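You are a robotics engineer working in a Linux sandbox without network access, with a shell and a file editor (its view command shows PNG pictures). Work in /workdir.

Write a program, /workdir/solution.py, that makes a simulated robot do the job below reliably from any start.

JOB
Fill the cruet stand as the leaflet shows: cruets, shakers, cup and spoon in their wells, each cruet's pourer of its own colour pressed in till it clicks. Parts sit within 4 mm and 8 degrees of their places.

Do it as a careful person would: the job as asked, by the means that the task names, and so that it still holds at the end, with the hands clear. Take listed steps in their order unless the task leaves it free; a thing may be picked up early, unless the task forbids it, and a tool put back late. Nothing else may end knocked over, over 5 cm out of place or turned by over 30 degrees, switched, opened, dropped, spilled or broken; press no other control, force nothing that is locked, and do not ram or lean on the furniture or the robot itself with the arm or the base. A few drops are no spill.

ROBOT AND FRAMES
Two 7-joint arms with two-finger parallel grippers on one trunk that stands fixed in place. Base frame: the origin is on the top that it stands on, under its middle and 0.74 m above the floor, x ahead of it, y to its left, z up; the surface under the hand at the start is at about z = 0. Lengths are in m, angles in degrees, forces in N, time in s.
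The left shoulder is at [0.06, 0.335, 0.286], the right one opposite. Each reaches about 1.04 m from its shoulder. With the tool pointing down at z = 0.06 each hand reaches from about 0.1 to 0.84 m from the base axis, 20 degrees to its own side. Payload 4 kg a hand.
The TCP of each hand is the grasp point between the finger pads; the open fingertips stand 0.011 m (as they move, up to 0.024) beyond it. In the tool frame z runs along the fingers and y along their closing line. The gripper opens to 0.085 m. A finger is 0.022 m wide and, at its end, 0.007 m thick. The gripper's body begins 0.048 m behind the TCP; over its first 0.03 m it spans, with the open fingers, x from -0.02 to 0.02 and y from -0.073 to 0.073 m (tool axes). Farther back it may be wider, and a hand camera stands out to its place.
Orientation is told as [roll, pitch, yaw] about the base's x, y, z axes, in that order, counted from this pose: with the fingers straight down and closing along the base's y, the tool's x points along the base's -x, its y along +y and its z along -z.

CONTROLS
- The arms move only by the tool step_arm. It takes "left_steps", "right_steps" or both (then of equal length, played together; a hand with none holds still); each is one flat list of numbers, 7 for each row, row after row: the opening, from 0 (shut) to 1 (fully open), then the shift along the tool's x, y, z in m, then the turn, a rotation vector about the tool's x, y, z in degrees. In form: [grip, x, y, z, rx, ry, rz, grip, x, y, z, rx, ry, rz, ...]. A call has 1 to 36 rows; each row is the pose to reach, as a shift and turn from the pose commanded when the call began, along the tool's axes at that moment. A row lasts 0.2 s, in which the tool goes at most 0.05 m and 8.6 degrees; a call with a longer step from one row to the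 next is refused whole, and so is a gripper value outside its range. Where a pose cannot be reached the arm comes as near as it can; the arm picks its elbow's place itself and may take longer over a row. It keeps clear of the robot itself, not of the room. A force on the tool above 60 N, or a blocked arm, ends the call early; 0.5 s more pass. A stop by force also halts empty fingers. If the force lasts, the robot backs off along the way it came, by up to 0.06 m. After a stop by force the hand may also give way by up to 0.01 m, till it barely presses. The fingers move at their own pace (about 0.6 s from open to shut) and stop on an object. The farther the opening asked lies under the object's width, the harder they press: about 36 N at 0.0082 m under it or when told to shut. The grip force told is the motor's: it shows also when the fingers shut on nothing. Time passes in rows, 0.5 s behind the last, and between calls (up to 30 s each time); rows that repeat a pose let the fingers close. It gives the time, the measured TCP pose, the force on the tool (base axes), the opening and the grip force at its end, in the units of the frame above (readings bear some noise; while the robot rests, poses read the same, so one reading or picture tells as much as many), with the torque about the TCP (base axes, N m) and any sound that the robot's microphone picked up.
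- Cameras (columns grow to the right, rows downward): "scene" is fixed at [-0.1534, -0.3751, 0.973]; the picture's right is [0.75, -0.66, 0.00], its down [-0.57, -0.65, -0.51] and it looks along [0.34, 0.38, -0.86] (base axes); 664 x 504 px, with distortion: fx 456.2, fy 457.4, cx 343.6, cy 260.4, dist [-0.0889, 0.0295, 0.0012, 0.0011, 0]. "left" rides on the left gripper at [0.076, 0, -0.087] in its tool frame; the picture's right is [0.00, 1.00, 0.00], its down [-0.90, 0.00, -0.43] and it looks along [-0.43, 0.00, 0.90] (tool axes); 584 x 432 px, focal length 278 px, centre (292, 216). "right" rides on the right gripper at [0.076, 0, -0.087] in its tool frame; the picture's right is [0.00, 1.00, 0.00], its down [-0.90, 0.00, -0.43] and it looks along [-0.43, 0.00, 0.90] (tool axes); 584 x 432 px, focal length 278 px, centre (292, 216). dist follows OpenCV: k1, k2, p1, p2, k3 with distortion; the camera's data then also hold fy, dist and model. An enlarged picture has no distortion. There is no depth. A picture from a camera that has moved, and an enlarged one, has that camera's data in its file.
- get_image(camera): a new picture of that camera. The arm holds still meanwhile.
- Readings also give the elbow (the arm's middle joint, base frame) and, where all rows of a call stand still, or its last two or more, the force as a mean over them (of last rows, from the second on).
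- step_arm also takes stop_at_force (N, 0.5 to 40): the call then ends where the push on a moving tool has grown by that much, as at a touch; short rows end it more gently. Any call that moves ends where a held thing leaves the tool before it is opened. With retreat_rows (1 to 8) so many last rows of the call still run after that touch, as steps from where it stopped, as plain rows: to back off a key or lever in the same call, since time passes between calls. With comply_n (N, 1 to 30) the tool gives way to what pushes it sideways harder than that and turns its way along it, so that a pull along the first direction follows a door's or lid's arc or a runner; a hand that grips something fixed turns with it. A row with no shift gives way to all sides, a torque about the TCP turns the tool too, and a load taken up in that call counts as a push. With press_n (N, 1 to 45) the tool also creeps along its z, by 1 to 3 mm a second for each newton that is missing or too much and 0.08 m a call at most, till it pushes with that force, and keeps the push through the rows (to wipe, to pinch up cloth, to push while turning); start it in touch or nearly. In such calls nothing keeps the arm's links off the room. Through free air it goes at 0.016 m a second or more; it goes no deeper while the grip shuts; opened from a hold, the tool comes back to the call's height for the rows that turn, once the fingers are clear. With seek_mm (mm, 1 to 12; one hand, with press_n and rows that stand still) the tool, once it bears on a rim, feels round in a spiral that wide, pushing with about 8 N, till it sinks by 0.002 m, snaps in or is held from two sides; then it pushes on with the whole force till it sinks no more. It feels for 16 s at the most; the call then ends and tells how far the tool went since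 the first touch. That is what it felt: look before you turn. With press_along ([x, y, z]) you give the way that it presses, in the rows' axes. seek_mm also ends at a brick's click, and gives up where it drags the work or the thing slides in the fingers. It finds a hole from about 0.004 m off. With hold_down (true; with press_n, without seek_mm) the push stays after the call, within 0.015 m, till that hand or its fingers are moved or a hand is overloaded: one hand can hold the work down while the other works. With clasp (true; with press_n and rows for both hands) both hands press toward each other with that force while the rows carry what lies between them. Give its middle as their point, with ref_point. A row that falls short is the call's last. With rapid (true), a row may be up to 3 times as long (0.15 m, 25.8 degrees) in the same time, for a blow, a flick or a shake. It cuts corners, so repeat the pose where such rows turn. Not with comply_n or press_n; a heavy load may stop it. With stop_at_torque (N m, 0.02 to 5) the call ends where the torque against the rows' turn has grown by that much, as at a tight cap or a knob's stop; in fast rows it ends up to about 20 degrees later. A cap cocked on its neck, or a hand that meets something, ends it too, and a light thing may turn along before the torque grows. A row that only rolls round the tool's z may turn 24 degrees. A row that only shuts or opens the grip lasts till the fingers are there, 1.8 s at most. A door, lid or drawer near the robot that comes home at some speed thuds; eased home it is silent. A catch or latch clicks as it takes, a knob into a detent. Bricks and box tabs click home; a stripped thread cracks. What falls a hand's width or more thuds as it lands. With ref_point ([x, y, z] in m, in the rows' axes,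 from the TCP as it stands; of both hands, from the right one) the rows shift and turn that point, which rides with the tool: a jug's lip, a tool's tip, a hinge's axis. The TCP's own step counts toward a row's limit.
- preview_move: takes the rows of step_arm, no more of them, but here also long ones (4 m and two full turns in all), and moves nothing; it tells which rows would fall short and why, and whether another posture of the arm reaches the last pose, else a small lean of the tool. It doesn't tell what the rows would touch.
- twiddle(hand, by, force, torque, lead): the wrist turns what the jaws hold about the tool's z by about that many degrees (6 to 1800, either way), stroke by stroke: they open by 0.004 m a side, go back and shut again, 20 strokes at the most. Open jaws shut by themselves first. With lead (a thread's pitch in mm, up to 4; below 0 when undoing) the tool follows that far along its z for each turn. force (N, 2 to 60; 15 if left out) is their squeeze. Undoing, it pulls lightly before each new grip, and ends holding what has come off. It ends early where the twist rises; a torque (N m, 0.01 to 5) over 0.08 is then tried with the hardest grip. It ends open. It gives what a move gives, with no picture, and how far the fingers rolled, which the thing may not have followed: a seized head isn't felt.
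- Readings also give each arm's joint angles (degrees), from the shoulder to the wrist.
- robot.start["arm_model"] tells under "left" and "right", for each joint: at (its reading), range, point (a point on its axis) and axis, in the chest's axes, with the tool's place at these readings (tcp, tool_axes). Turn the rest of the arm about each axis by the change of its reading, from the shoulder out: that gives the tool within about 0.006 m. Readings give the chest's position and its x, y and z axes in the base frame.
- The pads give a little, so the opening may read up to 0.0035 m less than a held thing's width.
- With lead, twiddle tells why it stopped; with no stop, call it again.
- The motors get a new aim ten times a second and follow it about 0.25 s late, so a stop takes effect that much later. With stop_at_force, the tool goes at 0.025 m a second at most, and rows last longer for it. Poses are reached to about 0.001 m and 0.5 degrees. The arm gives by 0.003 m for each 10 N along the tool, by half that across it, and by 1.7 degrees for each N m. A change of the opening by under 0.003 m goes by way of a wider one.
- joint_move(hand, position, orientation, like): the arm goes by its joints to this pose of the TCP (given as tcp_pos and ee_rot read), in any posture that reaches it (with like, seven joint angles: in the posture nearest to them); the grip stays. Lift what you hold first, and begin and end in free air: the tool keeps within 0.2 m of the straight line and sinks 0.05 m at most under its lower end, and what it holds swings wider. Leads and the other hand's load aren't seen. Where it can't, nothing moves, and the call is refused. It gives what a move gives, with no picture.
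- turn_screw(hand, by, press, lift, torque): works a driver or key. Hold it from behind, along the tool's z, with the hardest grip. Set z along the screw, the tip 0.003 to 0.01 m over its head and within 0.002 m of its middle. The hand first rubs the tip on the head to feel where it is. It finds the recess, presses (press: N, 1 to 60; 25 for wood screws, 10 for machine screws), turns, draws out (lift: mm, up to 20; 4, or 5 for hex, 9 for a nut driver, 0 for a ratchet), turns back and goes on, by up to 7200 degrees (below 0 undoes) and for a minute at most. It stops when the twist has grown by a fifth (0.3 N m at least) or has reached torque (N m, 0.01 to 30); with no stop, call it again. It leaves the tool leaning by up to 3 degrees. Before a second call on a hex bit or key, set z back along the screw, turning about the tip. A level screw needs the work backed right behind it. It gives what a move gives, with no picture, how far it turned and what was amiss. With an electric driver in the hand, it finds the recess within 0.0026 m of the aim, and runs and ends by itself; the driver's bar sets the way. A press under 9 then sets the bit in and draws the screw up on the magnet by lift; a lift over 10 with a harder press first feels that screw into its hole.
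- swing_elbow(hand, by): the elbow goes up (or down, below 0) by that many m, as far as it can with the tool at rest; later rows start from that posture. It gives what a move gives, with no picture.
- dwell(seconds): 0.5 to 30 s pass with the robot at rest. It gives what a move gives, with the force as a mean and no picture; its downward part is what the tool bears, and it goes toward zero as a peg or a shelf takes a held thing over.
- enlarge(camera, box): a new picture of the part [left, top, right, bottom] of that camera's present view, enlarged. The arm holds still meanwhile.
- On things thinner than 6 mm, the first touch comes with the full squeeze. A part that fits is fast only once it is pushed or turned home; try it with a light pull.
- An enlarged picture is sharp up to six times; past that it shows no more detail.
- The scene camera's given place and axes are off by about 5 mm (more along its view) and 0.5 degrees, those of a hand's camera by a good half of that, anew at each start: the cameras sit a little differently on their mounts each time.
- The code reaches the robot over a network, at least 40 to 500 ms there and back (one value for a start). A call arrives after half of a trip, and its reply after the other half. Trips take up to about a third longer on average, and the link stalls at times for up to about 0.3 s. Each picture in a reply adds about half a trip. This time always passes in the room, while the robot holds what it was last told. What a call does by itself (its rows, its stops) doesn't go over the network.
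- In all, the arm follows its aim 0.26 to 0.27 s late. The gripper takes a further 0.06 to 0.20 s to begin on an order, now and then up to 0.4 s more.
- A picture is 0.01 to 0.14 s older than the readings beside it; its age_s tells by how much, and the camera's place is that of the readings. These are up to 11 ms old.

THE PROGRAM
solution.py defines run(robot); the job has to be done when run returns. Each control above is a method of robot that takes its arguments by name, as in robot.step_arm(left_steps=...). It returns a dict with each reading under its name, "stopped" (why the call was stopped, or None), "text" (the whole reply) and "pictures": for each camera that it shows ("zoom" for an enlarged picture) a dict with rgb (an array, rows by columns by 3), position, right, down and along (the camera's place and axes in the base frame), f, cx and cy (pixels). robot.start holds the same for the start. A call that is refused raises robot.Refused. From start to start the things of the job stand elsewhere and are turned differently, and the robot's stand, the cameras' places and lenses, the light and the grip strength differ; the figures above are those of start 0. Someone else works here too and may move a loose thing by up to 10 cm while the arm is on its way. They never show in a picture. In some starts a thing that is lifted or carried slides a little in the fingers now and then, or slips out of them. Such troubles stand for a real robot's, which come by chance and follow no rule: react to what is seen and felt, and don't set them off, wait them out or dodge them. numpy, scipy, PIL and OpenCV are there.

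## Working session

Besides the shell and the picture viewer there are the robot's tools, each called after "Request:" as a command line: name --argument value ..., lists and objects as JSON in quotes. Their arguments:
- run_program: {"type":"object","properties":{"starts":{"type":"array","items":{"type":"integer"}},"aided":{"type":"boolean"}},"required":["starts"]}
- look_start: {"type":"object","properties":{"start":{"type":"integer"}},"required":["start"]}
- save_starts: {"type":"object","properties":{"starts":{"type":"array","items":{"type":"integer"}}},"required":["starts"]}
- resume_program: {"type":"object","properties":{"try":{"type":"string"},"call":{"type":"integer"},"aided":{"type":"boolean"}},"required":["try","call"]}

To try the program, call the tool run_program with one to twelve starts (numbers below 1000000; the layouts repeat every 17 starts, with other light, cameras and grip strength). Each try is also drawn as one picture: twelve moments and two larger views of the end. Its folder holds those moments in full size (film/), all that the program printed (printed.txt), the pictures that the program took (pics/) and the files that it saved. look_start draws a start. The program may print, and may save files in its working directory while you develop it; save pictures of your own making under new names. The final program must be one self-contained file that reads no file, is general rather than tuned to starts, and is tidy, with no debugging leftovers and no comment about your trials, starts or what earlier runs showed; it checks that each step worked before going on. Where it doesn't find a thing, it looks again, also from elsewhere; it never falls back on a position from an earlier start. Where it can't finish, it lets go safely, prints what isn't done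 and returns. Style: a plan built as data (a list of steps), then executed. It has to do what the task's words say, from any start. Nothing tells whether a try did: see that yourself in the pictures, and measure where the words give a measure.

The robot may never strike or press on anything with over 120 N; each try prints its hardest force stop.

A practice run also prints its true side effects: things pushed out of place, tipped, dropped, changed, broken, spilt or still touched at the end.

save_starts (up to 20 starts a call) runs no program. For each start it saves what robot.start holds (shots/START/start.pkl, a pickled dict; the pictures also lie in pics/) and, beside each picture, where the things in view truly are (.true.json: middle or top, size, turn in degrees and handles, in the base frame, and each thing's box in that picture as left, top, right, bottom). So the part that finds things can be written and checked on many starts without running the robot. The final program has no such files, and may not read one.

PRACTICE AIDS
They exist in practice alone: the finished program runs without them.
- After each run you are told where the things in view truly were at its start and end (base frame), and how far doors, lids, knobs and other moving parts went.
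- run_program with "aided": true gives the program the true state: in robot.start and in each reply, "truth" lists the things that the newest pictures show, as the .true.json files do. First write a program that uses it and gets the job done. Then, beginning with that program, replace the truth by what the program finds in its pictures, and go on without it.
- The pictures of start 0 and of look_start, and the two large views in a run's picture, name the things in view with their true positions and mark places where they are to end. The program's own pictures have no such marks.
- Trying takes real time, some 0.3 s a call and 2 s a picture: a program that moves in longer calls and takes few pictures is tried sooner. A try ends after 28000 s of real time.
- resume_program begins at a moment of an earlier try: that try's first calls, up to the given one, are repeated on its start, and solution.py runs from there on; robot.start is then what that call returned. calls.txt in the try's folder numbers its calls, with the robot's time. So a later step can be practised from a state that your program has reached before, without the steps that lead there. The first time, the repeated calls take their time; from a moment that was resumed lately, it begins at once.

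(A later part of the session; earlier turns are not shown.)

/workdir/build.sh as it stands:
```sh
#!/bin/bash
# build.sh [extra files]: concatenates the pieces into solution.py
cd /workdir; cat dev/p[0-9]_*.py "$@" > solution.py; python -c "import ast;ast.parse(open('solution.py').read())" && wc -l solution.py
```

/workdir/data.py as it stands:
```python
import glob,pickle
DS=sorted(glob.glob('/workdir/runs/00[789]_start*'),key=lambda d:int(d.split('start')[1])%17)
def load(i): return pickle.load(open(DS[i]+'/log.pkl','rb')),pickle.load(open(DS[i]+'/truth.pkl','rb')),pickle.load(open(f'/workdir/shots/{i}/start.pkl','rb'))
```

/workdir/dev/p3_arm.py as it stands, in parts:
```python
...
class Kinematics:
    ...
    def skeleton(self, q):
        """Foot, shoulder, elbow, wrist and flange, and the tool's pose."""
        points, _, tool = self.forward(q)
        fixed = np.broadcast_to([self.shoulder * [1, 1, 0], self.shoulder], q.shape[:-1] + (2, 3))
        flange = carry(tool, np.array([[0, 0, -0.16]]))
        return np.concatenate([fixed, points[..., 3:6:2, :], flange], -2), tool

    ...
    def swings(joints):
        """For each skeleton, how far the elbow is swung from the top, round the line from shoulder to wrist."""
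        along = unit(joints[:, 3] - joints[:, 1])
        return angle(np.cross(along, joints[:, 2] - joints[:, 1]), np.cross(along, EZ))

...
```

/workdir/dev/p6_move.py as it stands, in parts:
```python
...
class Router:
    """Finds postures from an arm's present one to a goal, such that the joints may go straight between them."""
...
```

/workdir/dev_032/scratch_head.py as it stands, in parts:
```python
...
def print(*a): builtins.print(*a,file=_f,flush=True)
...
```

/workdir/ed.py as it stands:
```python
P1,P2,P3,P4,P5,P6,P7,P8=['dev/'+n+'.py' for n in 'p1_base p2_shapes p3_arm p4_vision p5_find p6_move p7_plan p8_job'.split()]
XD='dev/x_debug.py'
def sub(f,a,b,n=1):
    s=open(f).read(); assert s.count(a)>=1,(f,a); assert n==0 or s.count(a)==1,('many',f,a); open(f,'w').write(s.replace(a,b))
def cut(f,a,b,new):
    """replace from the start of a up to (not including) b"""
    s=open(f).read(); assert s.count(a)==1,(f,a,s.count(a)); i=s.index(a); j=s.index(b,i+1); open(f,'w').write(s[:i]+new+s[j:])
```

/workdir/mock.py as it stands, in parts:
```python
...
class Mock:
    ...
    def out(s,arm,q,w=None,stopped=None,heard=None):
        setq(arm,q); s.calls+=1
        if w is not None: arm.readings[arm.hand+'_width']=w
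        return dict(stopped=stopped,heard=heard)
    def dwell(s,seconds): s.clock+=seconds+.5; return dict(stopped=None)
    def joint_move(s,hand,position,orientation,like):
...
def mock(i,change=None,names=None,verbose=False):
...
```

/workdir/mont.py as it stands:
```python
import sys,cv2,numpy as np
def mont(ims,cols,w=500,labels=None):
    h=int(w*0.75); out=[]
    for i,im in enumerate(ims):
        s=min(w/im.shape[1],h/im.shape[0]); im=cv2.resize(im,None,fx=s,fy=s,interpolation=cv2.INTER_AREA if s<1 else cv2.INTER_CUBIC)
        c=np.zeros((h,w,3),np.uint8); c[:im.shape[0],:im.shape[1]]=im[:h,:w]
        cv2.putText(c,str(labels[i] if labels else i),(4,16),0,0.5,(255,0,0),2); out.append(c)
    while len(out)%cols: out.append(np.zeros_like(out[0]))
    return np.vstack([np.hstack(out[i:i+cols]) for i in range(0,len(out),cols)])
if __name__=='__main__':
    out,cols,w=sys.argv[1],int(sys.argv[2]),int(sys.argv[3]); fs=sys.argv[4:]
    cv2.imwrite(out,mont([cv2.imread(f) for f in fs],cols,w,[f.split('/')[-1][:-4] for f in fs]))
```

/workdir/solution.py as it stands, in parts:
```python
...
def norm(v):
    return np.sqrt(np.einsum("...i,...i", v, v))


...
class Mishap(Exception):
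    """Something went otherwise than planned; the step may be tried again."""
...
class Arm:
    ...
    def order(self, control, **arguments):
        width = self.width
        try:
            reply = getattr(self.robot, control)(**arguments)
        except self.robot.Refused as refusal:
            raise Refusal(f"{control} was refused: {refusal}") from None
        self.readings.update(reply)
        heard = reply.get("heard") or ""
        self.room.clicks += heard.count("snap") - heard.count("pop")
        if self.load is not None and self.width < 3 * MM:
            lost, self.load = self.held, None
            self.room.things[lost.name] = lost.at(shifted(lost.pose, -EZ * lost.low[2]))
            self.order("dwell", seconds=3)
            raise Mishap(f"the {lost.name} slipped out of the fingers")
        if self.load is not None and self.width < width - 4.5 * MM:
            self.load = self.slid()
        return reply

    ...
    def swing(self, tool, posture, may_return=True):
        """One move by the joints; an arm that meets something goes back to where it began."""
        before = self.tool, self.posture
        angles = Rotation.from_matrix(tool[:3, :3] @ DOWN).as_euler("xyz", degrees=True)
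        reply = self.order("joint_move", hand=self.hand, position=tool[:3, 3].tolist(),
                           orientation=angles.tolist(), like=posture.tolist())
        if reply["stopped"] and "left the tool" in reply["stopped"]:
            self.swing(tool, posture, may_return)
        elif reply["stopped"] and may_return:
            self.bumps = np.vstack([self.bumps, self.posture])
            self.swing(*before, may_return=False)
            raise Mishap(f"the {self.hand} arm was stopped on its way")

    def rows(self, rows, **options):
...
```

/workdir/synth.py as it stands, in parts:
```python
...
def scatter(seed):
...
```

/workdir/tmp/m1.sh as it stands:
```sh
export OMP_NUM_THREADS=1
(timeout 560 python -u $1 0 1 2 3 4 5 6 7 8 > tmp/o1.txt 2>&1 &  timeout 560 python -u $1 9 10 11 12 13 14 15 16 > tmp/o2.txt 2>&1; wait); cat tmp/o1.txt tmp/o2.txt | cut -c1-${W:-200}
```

```bash
cd /workdir && grep -n "def sitting" -A32 solution_032.py; grep -n "    def bring" -A48 solution_032.py; grep -n "def view_from" -A22 solution_032.py; grep -n "^def support" -A22 solution_032.py; grep -n "^def merit" -A4 solution_032.py; grep -n "^CLEAR\|FAINT.*=" solution_032.py | head -3
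```

```text
1915:    def sitting(self, name, views):
1916-        """The part in its seat if the pictures show it there, else None."""
1917-        goal, others, found = self.seat_of(name)[0], self.room.without(name), [(FAINT, None)]
1918-        if name == "spoon":
1919-            spins, freedom = turn(EX, [-4.8, -2.4, 0]), leeway(1, 0.1, 1.5, 4)
1920-        else:
1921-            spins, freedom = turn(EZ, [heading(self.things[name].pose) - heading(goal)]), leeway(1.5, 2, 2, 0)
1922-        for pose in goal @ frame(0 * EX, spins):
1923-            ideal = self.parts[name].at(pose)
1924-            part = fit(ideal, views, freedom, NEAR_SEARCH[1:], others)
1925-            if norm(part.centre - ideal.centre) < 3.5 * MM and apart(part.pose, pose)[1] < 7:
1926-                found.append((support(part, views, others), part))
1927-        return by_worth(found)[1]
1928-
1929-    def refresh(self, views, near):
1930-        """Bring the loose neighbours of a part up to date."""
1931-        for thing in self.loose(near.name):
1932-            others = self.room.without(thing.name)
1933-            good = [view for view in views if view.sees(thing.skin).mean() > 0.8]
1934-            if norm(thing.centre - near.centre) < 0.2 and len(good) > 1:
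1935-                worth, found = settle(thing, good, others)
1936-                if worth < CLEAR:
1937-                    region = self.room.around(thing.centre, 0.14)
1938-                    worth, found = by_worth([(worth, found), find_part(thing, views, others, region)])
1939-                if worth > CLEAR:
1940-                    self.things[thing.name] = found
1941-
1942-    def find_label(self, cruet, views, others):
1943-        """The cruet turned as its label tells; where that is not plain, it is looked at from the label's side."""
1944-        for _ in range(2):
1945-            cruet, plainness = labelled(cruet, views, others)
1946-            if plainness > 0.35 or cruet.pose[2, 1] > 0.5:
1947-                return cruet
2274:    def bring(self, name, may_wait):
2275-        """Look at a part and do what is next to seat it; False if it had better wait for the others of its step."""
2276-        views = self.look(name)
2277-        part = self.things[name]
2278-        if name in POURERS and name in self.contents() and angle(part.pose[:3, 2], EZ) < 12:
2279-            self.press_home(part, views)
2280-        elif name not in self.contents() or not self.sitting(name, views):
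2281-            return self.carry_in(part, views, may_wait)
2282-        elif self.fallen(part):
2283-            self.straighten(part, views)
2284-        else:
2285-            self.seated.add(name)
2286-        return True
2287-
2288-    # ---- the steps
2289-
2290-    def survey(self, names):
2291-        """Find the table's ends, the furniture and the parts."""
2292-        views, table = [], grid(np.linspace(0.1, 0.5, 30), np.linspace(-0.4, 0.45, 50), [0])
2293-        for doubt in (2, 1.5, 3):
2294-            views += self.overview()
2295-            self.balance(views, table, np.mean(TONES["table"][:2], 0), doubt)
2296-            self.room.bounds[:, 1] = table_ends(views)
2297-            self.things.clear()
2298-            if self.furnish(views, self.furniture[:2]):
2299-                break
2300-        else:
2301-            raise Mishap("the stand and its leaflet are not to be found")
2302-        self.room.bounds[1, 0], self.room.unseen_height = self.things["leaflet"].high[0], 0.19
2303-        self.calibrate(views)
2304-        self.room.bounds[:, 1] = table_ends(views)
2305-        self.furnish(views, self.furniture[1:])
2306-        self.room.bounds[1, 0] = self.things["leaflet"].high[0]
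2307-        self.search(names, views)
2308-        for _ in range(2):
2309-            if missing := [name for name in names if name not in self.things]:
2310-                self.search(missing, self.overview())
2311-        self.room.unseen_height = 0
2312-
2313-    def make_room(self, names):
2314-        """Set aside what lies on the stand, or so near it that it could not be taken once the stand fills."""
2315-        for name in names:
2316-            if name in self.things and self.things["stand"].distance(self.things[name].skin).min() < 0.08:
2317-                planner, seat = self.later(name)
2318-                way = planner.way(self.things[name], *seat)
2319-                if way is None or way.cost > 2 * EASY or ground(self.things[name].skin, [self.things["stand"]]).any():
2320-                    self.attempt(self.set_aside, name)
2321-
2322-    def seat(self, names):
1831:    def view_from(self, arms, thing, distance, earlier=(), slope=28, wish=None):
1832-        """Bring the first of these arms that can to a good place for looking at a thing."""
1833-        points = 0.8 * thing.skin[::len(thing.skin) // 14 + 1] + 0.2 * thing.centre
1834-        points[:, 2] = np.maximum(points[:, 2], ground(points, self.room.without()) + 6 * MM)
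1835-        for arm in arms * 2:
1836-            with contextlib.suppress(NoWay):
1837-                if spot := viewpoint(arm, thing.centre, points, distance, earlier, slope, wish):
1838-                    arm.travel(*spot)
1839-                    return arm
1840-        raise NoWay(f"no place to look at the {thing.name} from")
1841-
1842-    def nearest_arms(self, thing):
1843-        """The arms with an empty hand, the handier one for this thing first."""
1844-        return sorted((arm for arm in self.arms if arm.load is None),
1845-                      key=lambda arm: abs(norm((thing.centre - arm.kinematics.shoulder)[:2]) - 0.35) + 0.2 * arm.parked)
1846-
1847-    def balance(self, views, points, tone=0, doubt=1):
1848-        """Learn how each camera shows colours, from points whose tone is known."""
1849-        for arm in self.arms:
1850-            colours = [colour(sample(view.rgb, view.project(points)))[view.sees(points)]
1851-                       for view in views if view.lens is arm.lens]
1852-            arm.lens.balance(np.median(np.vstack(colours), 0) - tone, doubt)
1853-
693:def support(thing, views, others):
694-    """How well the pictures bear out the thing's edges and its tones, from 0 to 1.
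695-
696-    A spoon that stands on end mirrors what is round it, so that only its edges tell.
697-    """
698-    edges, tones = np.zeros(2), np.zeros((len(thing.paint), 2))
699-    for view in views:
700-        plainness, density = edge_marks(thing, view, others)
701-        if not len(density):
702-            continue
703-        edges += density.mean() * np.array([plainness.sum(), len(density)])
704-        for total, (tone, marks) in zip(tones, thing.paint):
705-            places, outward = moved(thing.pose, marks).transpose(1, 0, 2)
706-            facing = np.maximum(np.sum(outward * unit(view.pose[:3, 3] - places), 1) - 0.25, 0) ** 2
707-            facing *= density.mean() * view.sees(places + 0.5 * MM * outward, [thing, *others])
708-            total += [facing @ view.lens.palette[tone][view.cell_at(places)], facing.sum()]
709-    shares = 0.2 + 0.8 * tones[:, 0] / (tones[:, 1] + 20)
710-    if thing.shape is SPOON and thing.pose[2, 2] > 0.98:
711-        shares[:] = 0.48
712-    return edges[0] / (edges[1] + 5000) * np.exp(np.average(np.log(shares), weights=(tones[:, 1] + 1) ** 0.6))
713-
714-
715-class Votes:
854:def merit(thing, views, others):
855-    odds = 0.9 if thing.shape is SPOON and thing.pose[2, 1] > 0.5 else 1
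856-    return odds * support(thing, views, others) / (1 + (max(unrest(thing, others) - 2.5 * MM, 0) / (10 * MM)) ** 2)
857-
858-
672:FAINT, CLEAR = 0.14, 0.28
```

```bash
cd /workdir && python - <<'EOF'
L=[l.split() for l in open('runs/032_start103/calls.txt')]
import glob,json
P=sorted(glob.glob('runs/032_start103/pics/*.png'))
print(len(P),[p.split('/')[-1] for p in P[200:206]])
print([(l[0],l[1]) for l in L if l[3] in('get_image','enlarge') and 1050<float(l[1])<1480])
EOF
```

```text
233 ['834_right.png', '842_zoom.png', '843_zoom.png', '851_left.png', '852_zoom.png', '855_left.png']
[('668', '1054.2'), ('672', '1059.2'), ('673', '1059.4'), ('681', '1071.8'), ('682', '1071.9'), ('690', '1082.3'), ('691', '1082.4'), ('696', '1089.7'), ('697', '1089.8'), ('705', '1100.2'), ('721', '1126.0'), ('725', '1130.9'), ('726', '1131.0'), ('734', '1144.1'), ('735', '1144.2'), ('743', '1156.9'), ('744', '1157.0'), ('747', '1161.0'), ('748', '1161.1'), ('754', '1168.3'), ('768', '1191.0'), ('772', '1197.0'), ('773', '1197.1'), ('781', '1209.9'), ('782', '1210.0'), ('790', '1221.4'), ('791', '1221.5'), ('794', '1224.9'), ('795', '1225.0'), ('801', '1233.1'), ('813', '1251.5'), ('817', '1257.1'), ('818', '1257.2'), ('826', '1270.4'), ('827', '1270.5'), ('835', '1283.2'), ('836', '1283.3'), ('840', '1288.5'), ('841', '1288.6'), ('847', '1295.9'), ('859', '1314.3'), ('863', '1319.8'), ('864', '1319.9'), ('872', '1332.6'), ('873', '1332.8'), ('882', '1345.3'), ('883', '1345.4'), ('887', '1350.1'), ('888', '1350.3'), ('894', '1369.4'), ('908', '1392.4'), ('914', '1403.0'), ('915', '1403.1'), ('921', '1411.7'), ('922', '1411.8'), ('937', '1437.2'), ('938', '1437.3'), ('942', '1444.0'), ('943', '1444.1'), ('956', '1467.5')]
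```

```bash
cd /workdir && python - <<'EOF'
import glob,cv2,numpy as np,os
P=sorted(glob.glob('runs/032_start103/pics/*.png'),key=lambda p:int(os.path.basename(p).split('_')[0]))
P=[p for p in P if 775<int(os.path.basename(p).split('_')[0])<965]
T=[]
for p in P[:36]:
    im=cv2.resize(cv2.imread(p),(292,216),interpolation=cv2.INTER_AREA); cv2.putText(im,os.path.basename(p)[:-4],(3,14),0,0.5,(0,255,255),2); T.append(im)
while len(T)%6:T.append(T[0]*0)
cv2.imwrite('tmp/m103.png',np.vstack([np.hstack(T[i:i+6]) for i in range(0,len(T),6)])); print([os.path.basename(p) for p in P])
EOF
```

```text
['780_zoom.png', '784_zoom.png', '785_left.png', '794_zoom.png', '795_zoom.png', '803_left.png', '804_zoom.png', '807_left.png', '808_zoom.png', '814_zoom.png', '828_zoom.png', '833_zoom.png', '834_right.png', '842_zoom.png', '843_zoom.png', '851_left.png', '852_zoom.png', '855_left.png', '856_zoom.png', '862_zoom.png', '874_zoom.png', '878_zoom.png', '879_right.png', '888_zoom.png', '889_zoom.png', '897_right.png', '898_zoom.png', '902_right.png', '903_zoom.png', '909_zoom.png', '921_zoom.png', '925_zoom.png', '926_left.png', '935_zoom.png', '936_zoom.png', '945_right.png', '946_zoom.png', '950_right.png', '951_zoom.png', '957_zoom.png']
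```

View /workdir/tmp/m103.png

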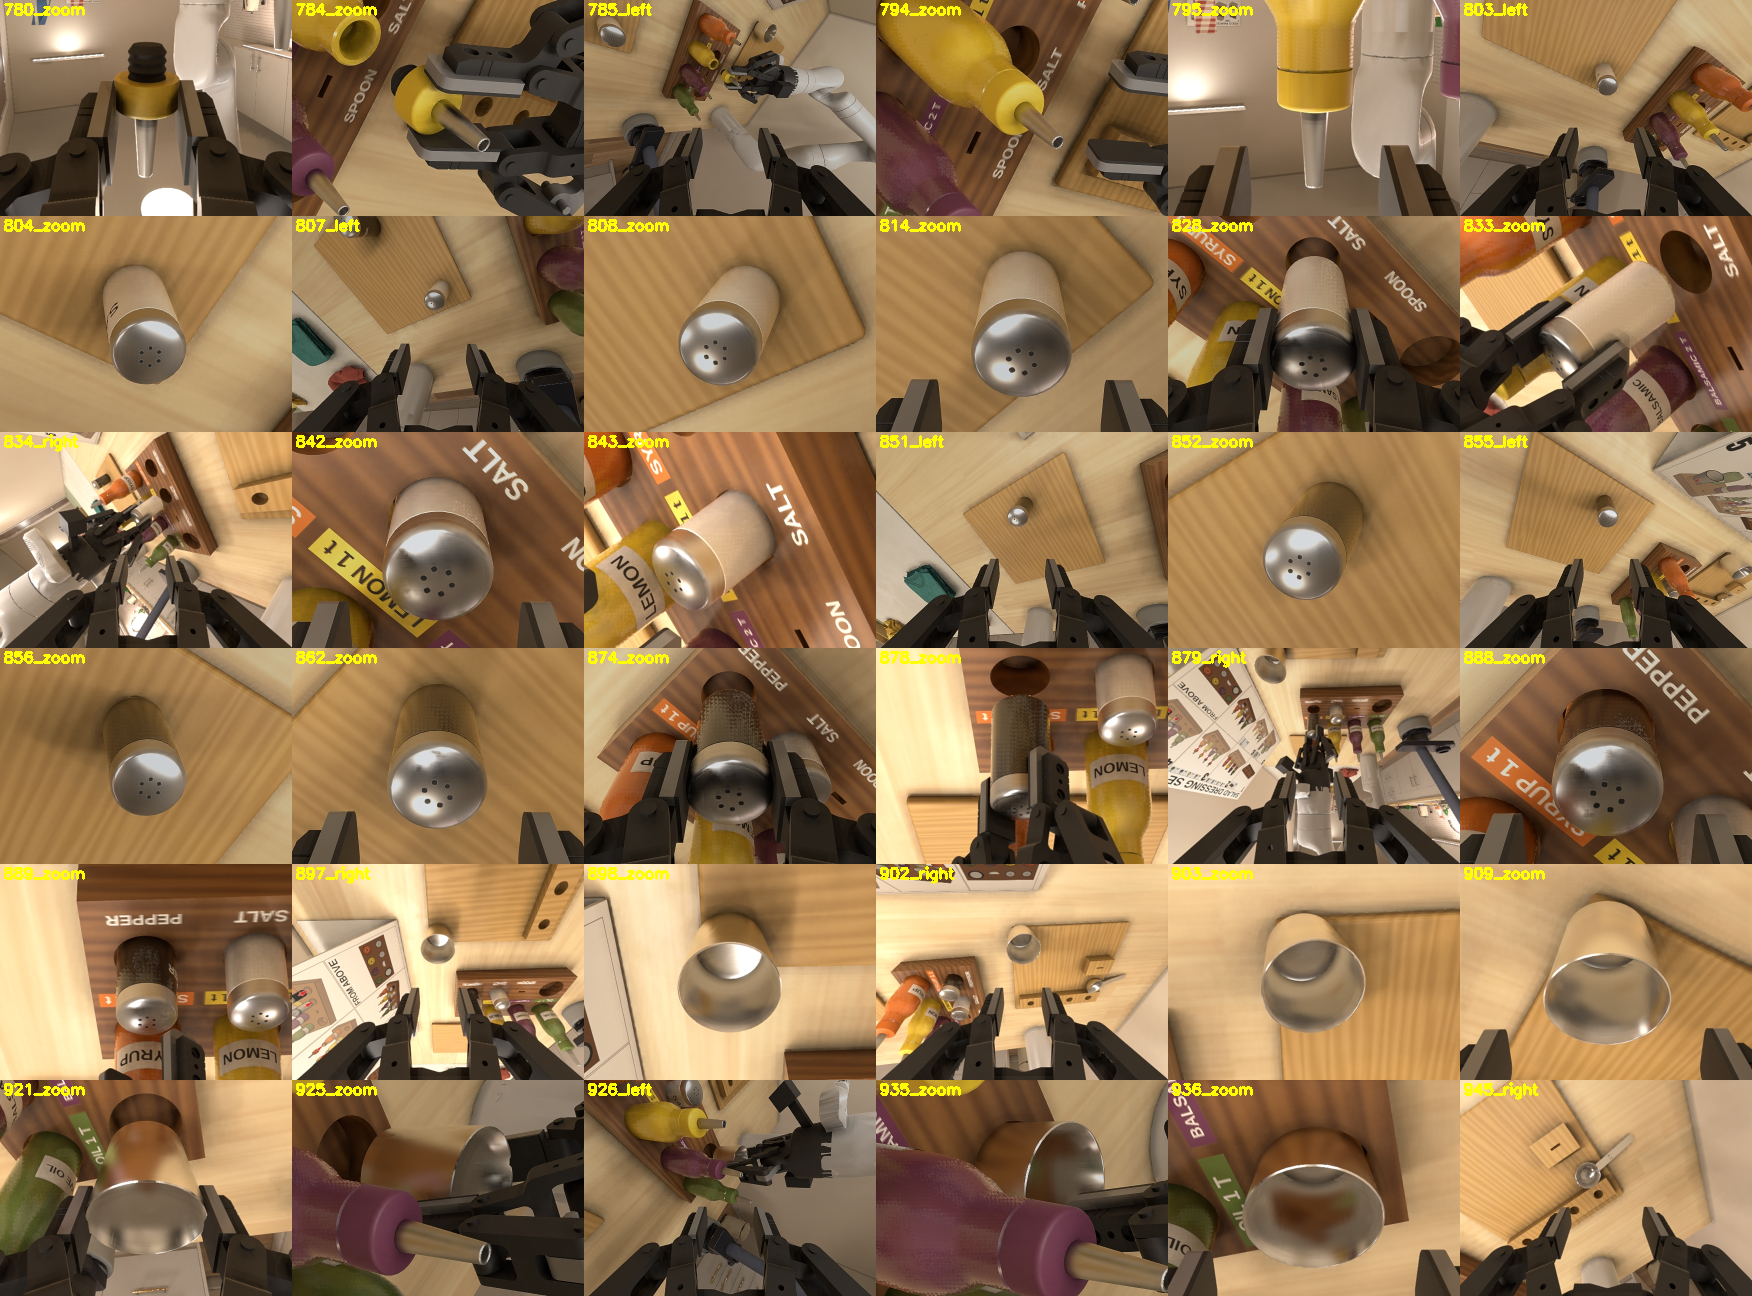

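```bash
cd /workdir && cat > tmp/cap.py <<'EOF'
import mock as M, dv, synth
from dv import *
Q=[]
se=Router.search
def search(s):
    arm=s.arm; rob=[a.robot for a in (arm,arm.partner)]
    for a in (arm,arm.partner): a.robot=None
    rd=arm.readings; keep={k:rd.pop(k) for k in ('pictures',) if k in rd}
    blob=pickle.dumps(s); rd.update(keep)
    for a,r in zip((arm,arm.partner),rob): a.robot=r
    t=time.time(); r=se(s); dt=time.time()-t
    if dt>0.5 or r is None: Q.append((cur,dt,r is not None,blob))
    N[0]+=1; N[1]+=r is None
    return r
Router.search=search
for i in sys.argv[2:]:
    cur=int(i); N=[0,0]
    M.mock(cur%17,synth.scatter(cur) if cur>16 else None); print('   search',N,flush=True)
    pickle.dump(Q,open('tmp/q%s.pkl'%sys.argv[1],'wb'))
EOF
export OMP_NUM_THREADS=1; (timeout 300 python tmp/cap.py a 15 2 14 32 49 66 19 36 > tmp/o1.txt 2>&1 & timeout 300 python tmp/cap.py b 1 3 83 100 53 70 31 48 > tmp/o2.txt 2>&1; wait); cut -c1-170 tmp/o1.txt tmp/o2.txt
```

```text
15 sim1215 cpu35 watch 61/75  adj:lem60 adj:syr6 press:gre nowatch:yel spo:l45/14 adj:spo5 OK
   search [6, 2]
2 sim1538 cpu28 watch 58/71  adj:oil8 adj:lem27 gre>rest:l90/27 press:gre pep>rest:l110/35 spo:l60/45 adj:spo5 OK
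   search [16, 0]
14 sim1445 cpu28 watch 58/75  lem>rest:l90/44 press:gre sal>rest:l135/35 spo>rest:r90/14 spo:r45/14 adj:spo5 OK
   search [4, 0]
15 sim1268 cpu49 watch 56/78  adj:syr6 press:gre nowatch:cup spo>rest:l75/14 nowatch:spo spo:r52/14 adj:spo5 OK
   search [11, 0]
15 sim1319 cpu35 watch 56/65  adj:syr6 press:gre spo>rest:l90/14 nowatch:spo spo:r60/14 adj:spo5 OK
   search [14, 0]
15 sim1511 cpu47 watch 55/73  adj:bal120 adj:syr6 press:gre pur>rest:l90/27 yel>rest:l90/27 spo:r0/45 adj:spo5 OK
   search [14, 0]
2 sim1542 cpu31 watch 58/69  lem>rest:l90/44 adj:oil8 adj:syr27 press:gre spo>rest:l123/45 pur>rest:l90/27 spo:r45/14 adj:spo5 OK
   search [9, 0]
2 sim1298 cpu38 watch 55/66  adj:oil8 adj:lem27 press:gre spo:r0/45 adj:spo5 OK
   search [15, 0]
1 sim1466 cpu42 watch 58/67  bal>rest:l125/44 adj:bal180 adj:lem15 adj:syr20 press:gre spo>rest:r75/14 spo:l30/14 adj:spo5 OK
   search [2, 0]
3 sim1472 cpu57 watch 55/72  spo>rest:r90/14 adj:oil38 press:gre yel>rest:r90/27 spo:r30/14 adj:spo5 OK
   search [8, 0]
15 sim1206 cpu25 watch 54/64  adj:syr6 press:gre spo:r60/14 adj:spo5 OK
   search [15, 0]
15 sim1222 cpu24 watch 62/74  adj:syr6 press:gre ora>rest:r90/27 spo:l60/14 adj:spo5 OK
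   search [8, 0]
2 sim1138 cpu16 watch 52/64  adj:oil8 adj:lem27 press:gre spo:l52/14 adj:spo5 OK
   search [6, 0]
2 sim1301 cpu18 watch 54/80  adj:oil8 adj:lem102 press:gre spo:r45/14 adj:spo5 OK
   search [14, 0]
14 sim1170 cpu16 watch 52/76  adj:lem30 press:gre spo:r52/14 adj:spo5 OK
   search [2, 0]
14 sim1146 cpu15 watch 56/70  press:gre spo:r45/14 adj:spo5 OK
   search [3, 0]
```

```bash
cd /workdir && cat > tmp/bq.py <<'EOF'
import dv
from dv import *
Q=pickle.load(open('tmp/qa.pkl','rb'))+pickle.load(open('tmp/qb.pkl','rb'))
np.set_printoptions(precision=0)
for n,(cur,dt,ok,blob) in enumerate(Q):
    r=pickle.loads(blob); j,t=r.kinematics.skeleton(r.ends)
    print(n,cur,r.arm.hand[0],r.arm.load and r.arm.load.name,'pl' if r.arm.partner.load else '','%.1f'%dt,ok,np.round(r.ends[0]).astype(int),np.round(r.ends[1]).astype(int),'sw',r.kinematics.swings(j),'tight',np.round(r.tight.min(0)*1e3))
EOF
python tmp/bq.py
```

```text
0 15 l None pl 7.8 False [-64 -10 -32  71 -18  94  26] [ 53 -29 -57 120  16  89 104] sw [13. 44.] tight [-2. -2. -2. -2. -2. -2.]
1 15 l None pl 8.2 False [-64 -10 -32  71 -18  94  26] [ 42 -38 -56 120  11  85 148] sw [13. 59.] tight [-2. -2. -2. -2. -2. -2.]
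2 14 r None  1.5 True [  79   50  -42  100   72   85 -151] [-65 -15 -41  72 -19  95  17] sw [32. 28.] tight [-2. -2. -2. -2. -2. -2.]
3 32 r spoon  0.7 True [51 44  0 92 19 69 28] [  90   51  -19   86   67   79 -138] sw [ 1. 16.] tight [-2. -2. -2. -2. -2. -2.]
4 49 r spoon  1.1 True [ 46  38   0 102  18  58  32] [  88   54  -19   91   77   81 -144] sw [ 1. 16.] tight [-2. -2. -2. -2. -2. -2.]
5 19 l None  1.5 True [ 87  62  19  67  36  38 -89] [ 52 -17  43  73  15  93  -4] sw [15. 32.] tight [-2. -2. -2. -2. -2. -2.]
6 1 r None pl 6.0 True [ 43 -13  26  74  12  93 -13] [126   1   0 127  33  82 -20] sw [17.  1.] tight [-2. -2. -2. -2. -2. -2.]
7 3 l None  1.5 True [122  24  31  85  23  96  58] [-63 -10 -32  71 -18  94  26] sw [13. 13.] tight [-2. -2. -2. -2. -2. -2.]
8 3 r cup  1.5 True [ 11  47  20  80 -16  65  10] [  91   69  -32   89   73  111 -167] sw [13. 31.] tight [-2. -2. -2. -2. -2. -2.]
9 83 l None pl 0.6 True [-64 -10 -32  71 -18  94  26] [ 21 -29 -64 117  16  71   2] sw [13. 44.] tight [-2. -2. -2. -2. -2. -2.]
10 83 l None  1.1 True [ 21 -29 -64 117  16  71   2] [-64 -10 -32  71 -18  94  26] sw [44. 13.] tight [-2. -2. -2. -2. -2. -2.]
11 83 l pepper shaker  1.0 True [ -20   55   57  128  -36   76 -141] [ 63  50 -20  86  21  92   1] sw [43. 16.] tight [-2. -2. -2. -2. -2. -2.]
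12 83 r None  1.5 True [ 98  58 -19  88  68  88  29] [-65 -15 -41  72 -19  95  17] sw [18. 28.] tight [-2. -2. -2. -2. -2. -2.]
13 100 l None pl 1.6 True [-64 -10 -32  71 -18  94  26] [ 137   14    0  119   34   93 -150] sw [13.  1.] tight [-2. -2. -2. -2. -2. -2.]
14 100 l None  2.6 True [ 137   14    0  119   34   93 -150] [-64 -10 -32  71 -18  94  26] sw [ 1. 13.] tight [-2. -2. -2. -2. -2. -2.]
```

```bash
cd /workdir && grep -n -i "leant\|hardest\|text" dev/x_debug.py dev/p*.py | head; grep -h -i "leant\|hardest" runs/0*/log.txt runs/0*/printed.txt 2>/dev/null | cut -c1-200 | head -20; sed -n 96,118p dev/x_debug.py
```

```text
dev/p1_base.py:3:import contextlib
dev/p6_move.py:203:            with contextlib.suppress(Refusal):
dev/p8_job.py:117:            with contextlib.suppress(NoWay):
dev/p8_job.py:185:            with contextlib.suppress(NoWay):
dev/p8_job.py:287:            with contextlib.suppress(NoWay):
dev/p8_job.py:453:                with contextlib.suppress(Exception):
dev/p8_job.py:456:            with contextlib.suppress(Mishap):
dev/p8_job.py:670:            with contextlib.suppress(Mishap):
dev/phys1_body.py:39:        r=rel('left',[0,0,-0.05],10,0,stop_at_force=6); print(r['text'][:600])
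dev/phys1_body.py:41:            r=rel('left',[0,0,0],1,3,press_n=8,seek_mm=5); print(r['text'][:900])
the right upper arm leant on something, up to 23 N
the right upper arm leant on something, up to 80 N
hardest press of base, trunk or arm so far: 75 N
class _Spy:
    def __init__(self, robot):
        self.robot, self.start, self.Refused = robot, robot.start, robot.Refused

    def __getattr__(self, name):
        def call(**k):
            if _state["clock"] > _CAP:
                raise _Cap("cap")
            try:
                r = getattr(self.robot, name)(**k)
            except self.Refused as e:
                _say("REFUSED", name, str(e)[:100], np.round(k.get("like", [])), "from", [np.round(a.posture) for a in _state["job"].arms if a.hand == k.get("hand")])
                raise
            _state["clock"] = r.get("clock", _state["clock"])
            _state["truth"].update({t["name"]: t for t in r.get("truth") or []})
            _state["calls"] = _state.get("calls", 0) + 1
            if name in ("get_image", "enlarge"):
                _state["picture"] = r["pictures"]["zoom" if name == "enlarge" else k["camera"]]
            h = k.get("hand") or ("left" if "left_steps" in k else "right")
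            opts = {a: b for a, b in k.items() if a in ("stop_at_force", "press_n", "seek_mm")}
            if name == "joint_move":
                _state["swings"] = _state.get("swings", 0) + 1
            if opts or r.get("stopped") or r.get("heard"):
```

```bash
cd /workdir && python - <<'EOF'
from ed import *
sub(P6,'''        """One move by the joints; an arm that meets something goes back to where it began."""
''','''        """One move by the joints; an arm that meets something, or takes another posture, goes back."""
''')
sub(P6,'''        if reply["stopped"] and "left the tool" in reply["stopped"]:
            self.swing(tool, posture, may_return)
        elif reply["stopped"] and may_return:
            self.bumps = np.vstack([self.bumps, self.posture])
            self.swing(*before, may_return=False)
            raise Mishap(f"the {self.hand} arm was stopped on its way")
''','''        asked, reached = self.kinematics.skeleton(np.array([posture, self.posture]))[0]
        if reply["stopped"] and "left the tool" in reply["stopped"]:
            self.swing(tool, posture, may_return)
        elif may_return and (reply["stopped"] or norm(reached - asked).max() > 0.12):
            self.bumps = np.vstack([self.bumps, self.posture, posture])
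            self.swing(*before, may_return=False)
            raise Mishap(f"the {self.hand} arm " + ("was stopped on its way" if reply["stopped"] else "went astray"))
''')
sub(P6,'''        self.readings.update(reply)
        heard =''','''        self.readings.update(reply)
        if leanings := [line for line in reply["text"].splitlines() if "leant on" in line]:
            self.bumps = np.vstack([self.bumps, self.posture])
            print(f"at {reply['clock']:.0f} s", *leanings)
        heard =''')
sub('mock.py','return dict(stopped=stopped,heard=heard)','return dict(stopped=stopped,heard=heard,text="")')
sub('mock.py','return dict(stopped=None)','return dict(stopped=None,text="")')
EOF
grep -n "self.order(\|\.order(" dev/p[0-9]_*.py | cut -c1-140; ./build.sh; awk 'length>120' solution.py | wc -l; python -m pyflakes solution.py 2>&1 | head -3; W=150 bash tmp/m1.sh mock.py
```

```text
dev/p6_move.py:192:            self.order("dwell", seconds=3)
dev/p6_move.py:210:                self.order("dwell", seconds=0.5)
dev/p6_move.py:219:        reply = self.order("joint_move", hand=self.hand, position=tool[:3, 3].tolist(),
dev/p6_move.py:231:        return self.order("step_arm", **{f"{self.hand}_steps": rows.ravel().tolist()}, **options)
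dev/p6_move.py:262:            self.order("dwell", seconds=0.5)
2416 solution.py
0
python3.13: No module named pyflakes
0 sim1365 cpu31 watch 56/70  adj:bal10 adj:lem8 press:gre spo>rest:r90/45 spo:r60/14 adj:spo5 OK
1 sim1466 cpu35 watch 58/67  bal>rest:l125/44 adj:bal180 adj:lem15 adj:syr20 press:gre spo>rest:r75/14 spo:l30/14 adj:spo5 OK
2 sim1538 cpu23 watch 58/71  adj:oil8 adj:lem27 gre>rest:l90/27 press:gre pep>rest:l110/35 spo:l60/45 adj:spo5 OK
3 sim1472 cpu50 watch 55/72  spo>rest:r90/14 adj:oil38 press:gre yel>rest:r90/27 spo:r30/14 adj:spo5 OK
4 sim1544 cpu31 watch 57/70  bal>rest:l125/44 adj:bal25 press:pur sal>rest:l90/35 spo>rest:l90/14 spo:r52/14 adj:spo5 OK
5 sim1214 cpu38 watch 54/74  adj:syr17 press:gre pep>rest:l90/35 spo:r37/14 adj:spo5 OK
6 sim1341 cpu25 watch 54/77  bal>rest:l90/44 oil>rest:l75/44 press:gre spo:r60/14 adj:spo5 OK
7 sim1402 cpu25 watch 55/63  sal>rest:r45/35 bal>rest:l90/44 adj:bal7 press:gre spo>rest:r90/14 spo:l37/14 adj:spo5 OK
8 sim1242 cpu23 watch 60/72  nowatch:syr adj:syr15 press:gre spo:r60/45 adj:spo5 OK
9 sim1269 cpu25 watch 59/66  adj:bal25 press:gre pep>rest:l90/35 spo:r30/14 adj:spo5 OK
10 sim1356 cpu62 watch 56/70  adj:bal12 adj:syr13 press:gre spo>rest:r90/14 spo:r37/14 adj:spo5 OK
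11 sim1463 cpu32 watch 57/71  lem>rest:l90/44 adj:oil20 adj:syr4 press:gre sal>rest:r110/35 spo>rest:r110/14 spo:l37/14 adj:spo5 OK
12 sim1447 cpu38 watch 55/77  spo>rest:l75/14 oil>rest:l90/44 adj:oil9 adj:bal16 adj:lem11 press:gre spo:r37/14 adj:spo5 OK
13 sim1319 cpu24 watch 54/68  lem>rest:l90/44 adj:lem20 press:gre spo>rest:l90/14 spo:r37/14 adj:spo5 OK
14 sim1445 cpu24 watch 58/75  lem>rest:l90/44 press:gre sal>rest:l135/35 spo>rest:r90/14 spo:r45/14 adj:spo5 OK
15 sim1215 cpu32 watch 61/75  adj:lem60 adj:syr6 press:gre nowatch:yel spo:l45/14 adj:spo5 OK
16 sim1470 cpu26 watch 50/77  lem>rest:l90/44 adj:lem15 press:yel pep>rest:l90/35 spo>rest:r75/14 spo:l45/14 adj:spo5 OK
```

```bash
cd /workdir && cp solution.py solution_038.py && rm -rf dev_038 && cp -r dev dev_038 && md5sum solution.py
```

```text
8232a08ffc4076337e0f0504afbd5a8f  solution.py
```

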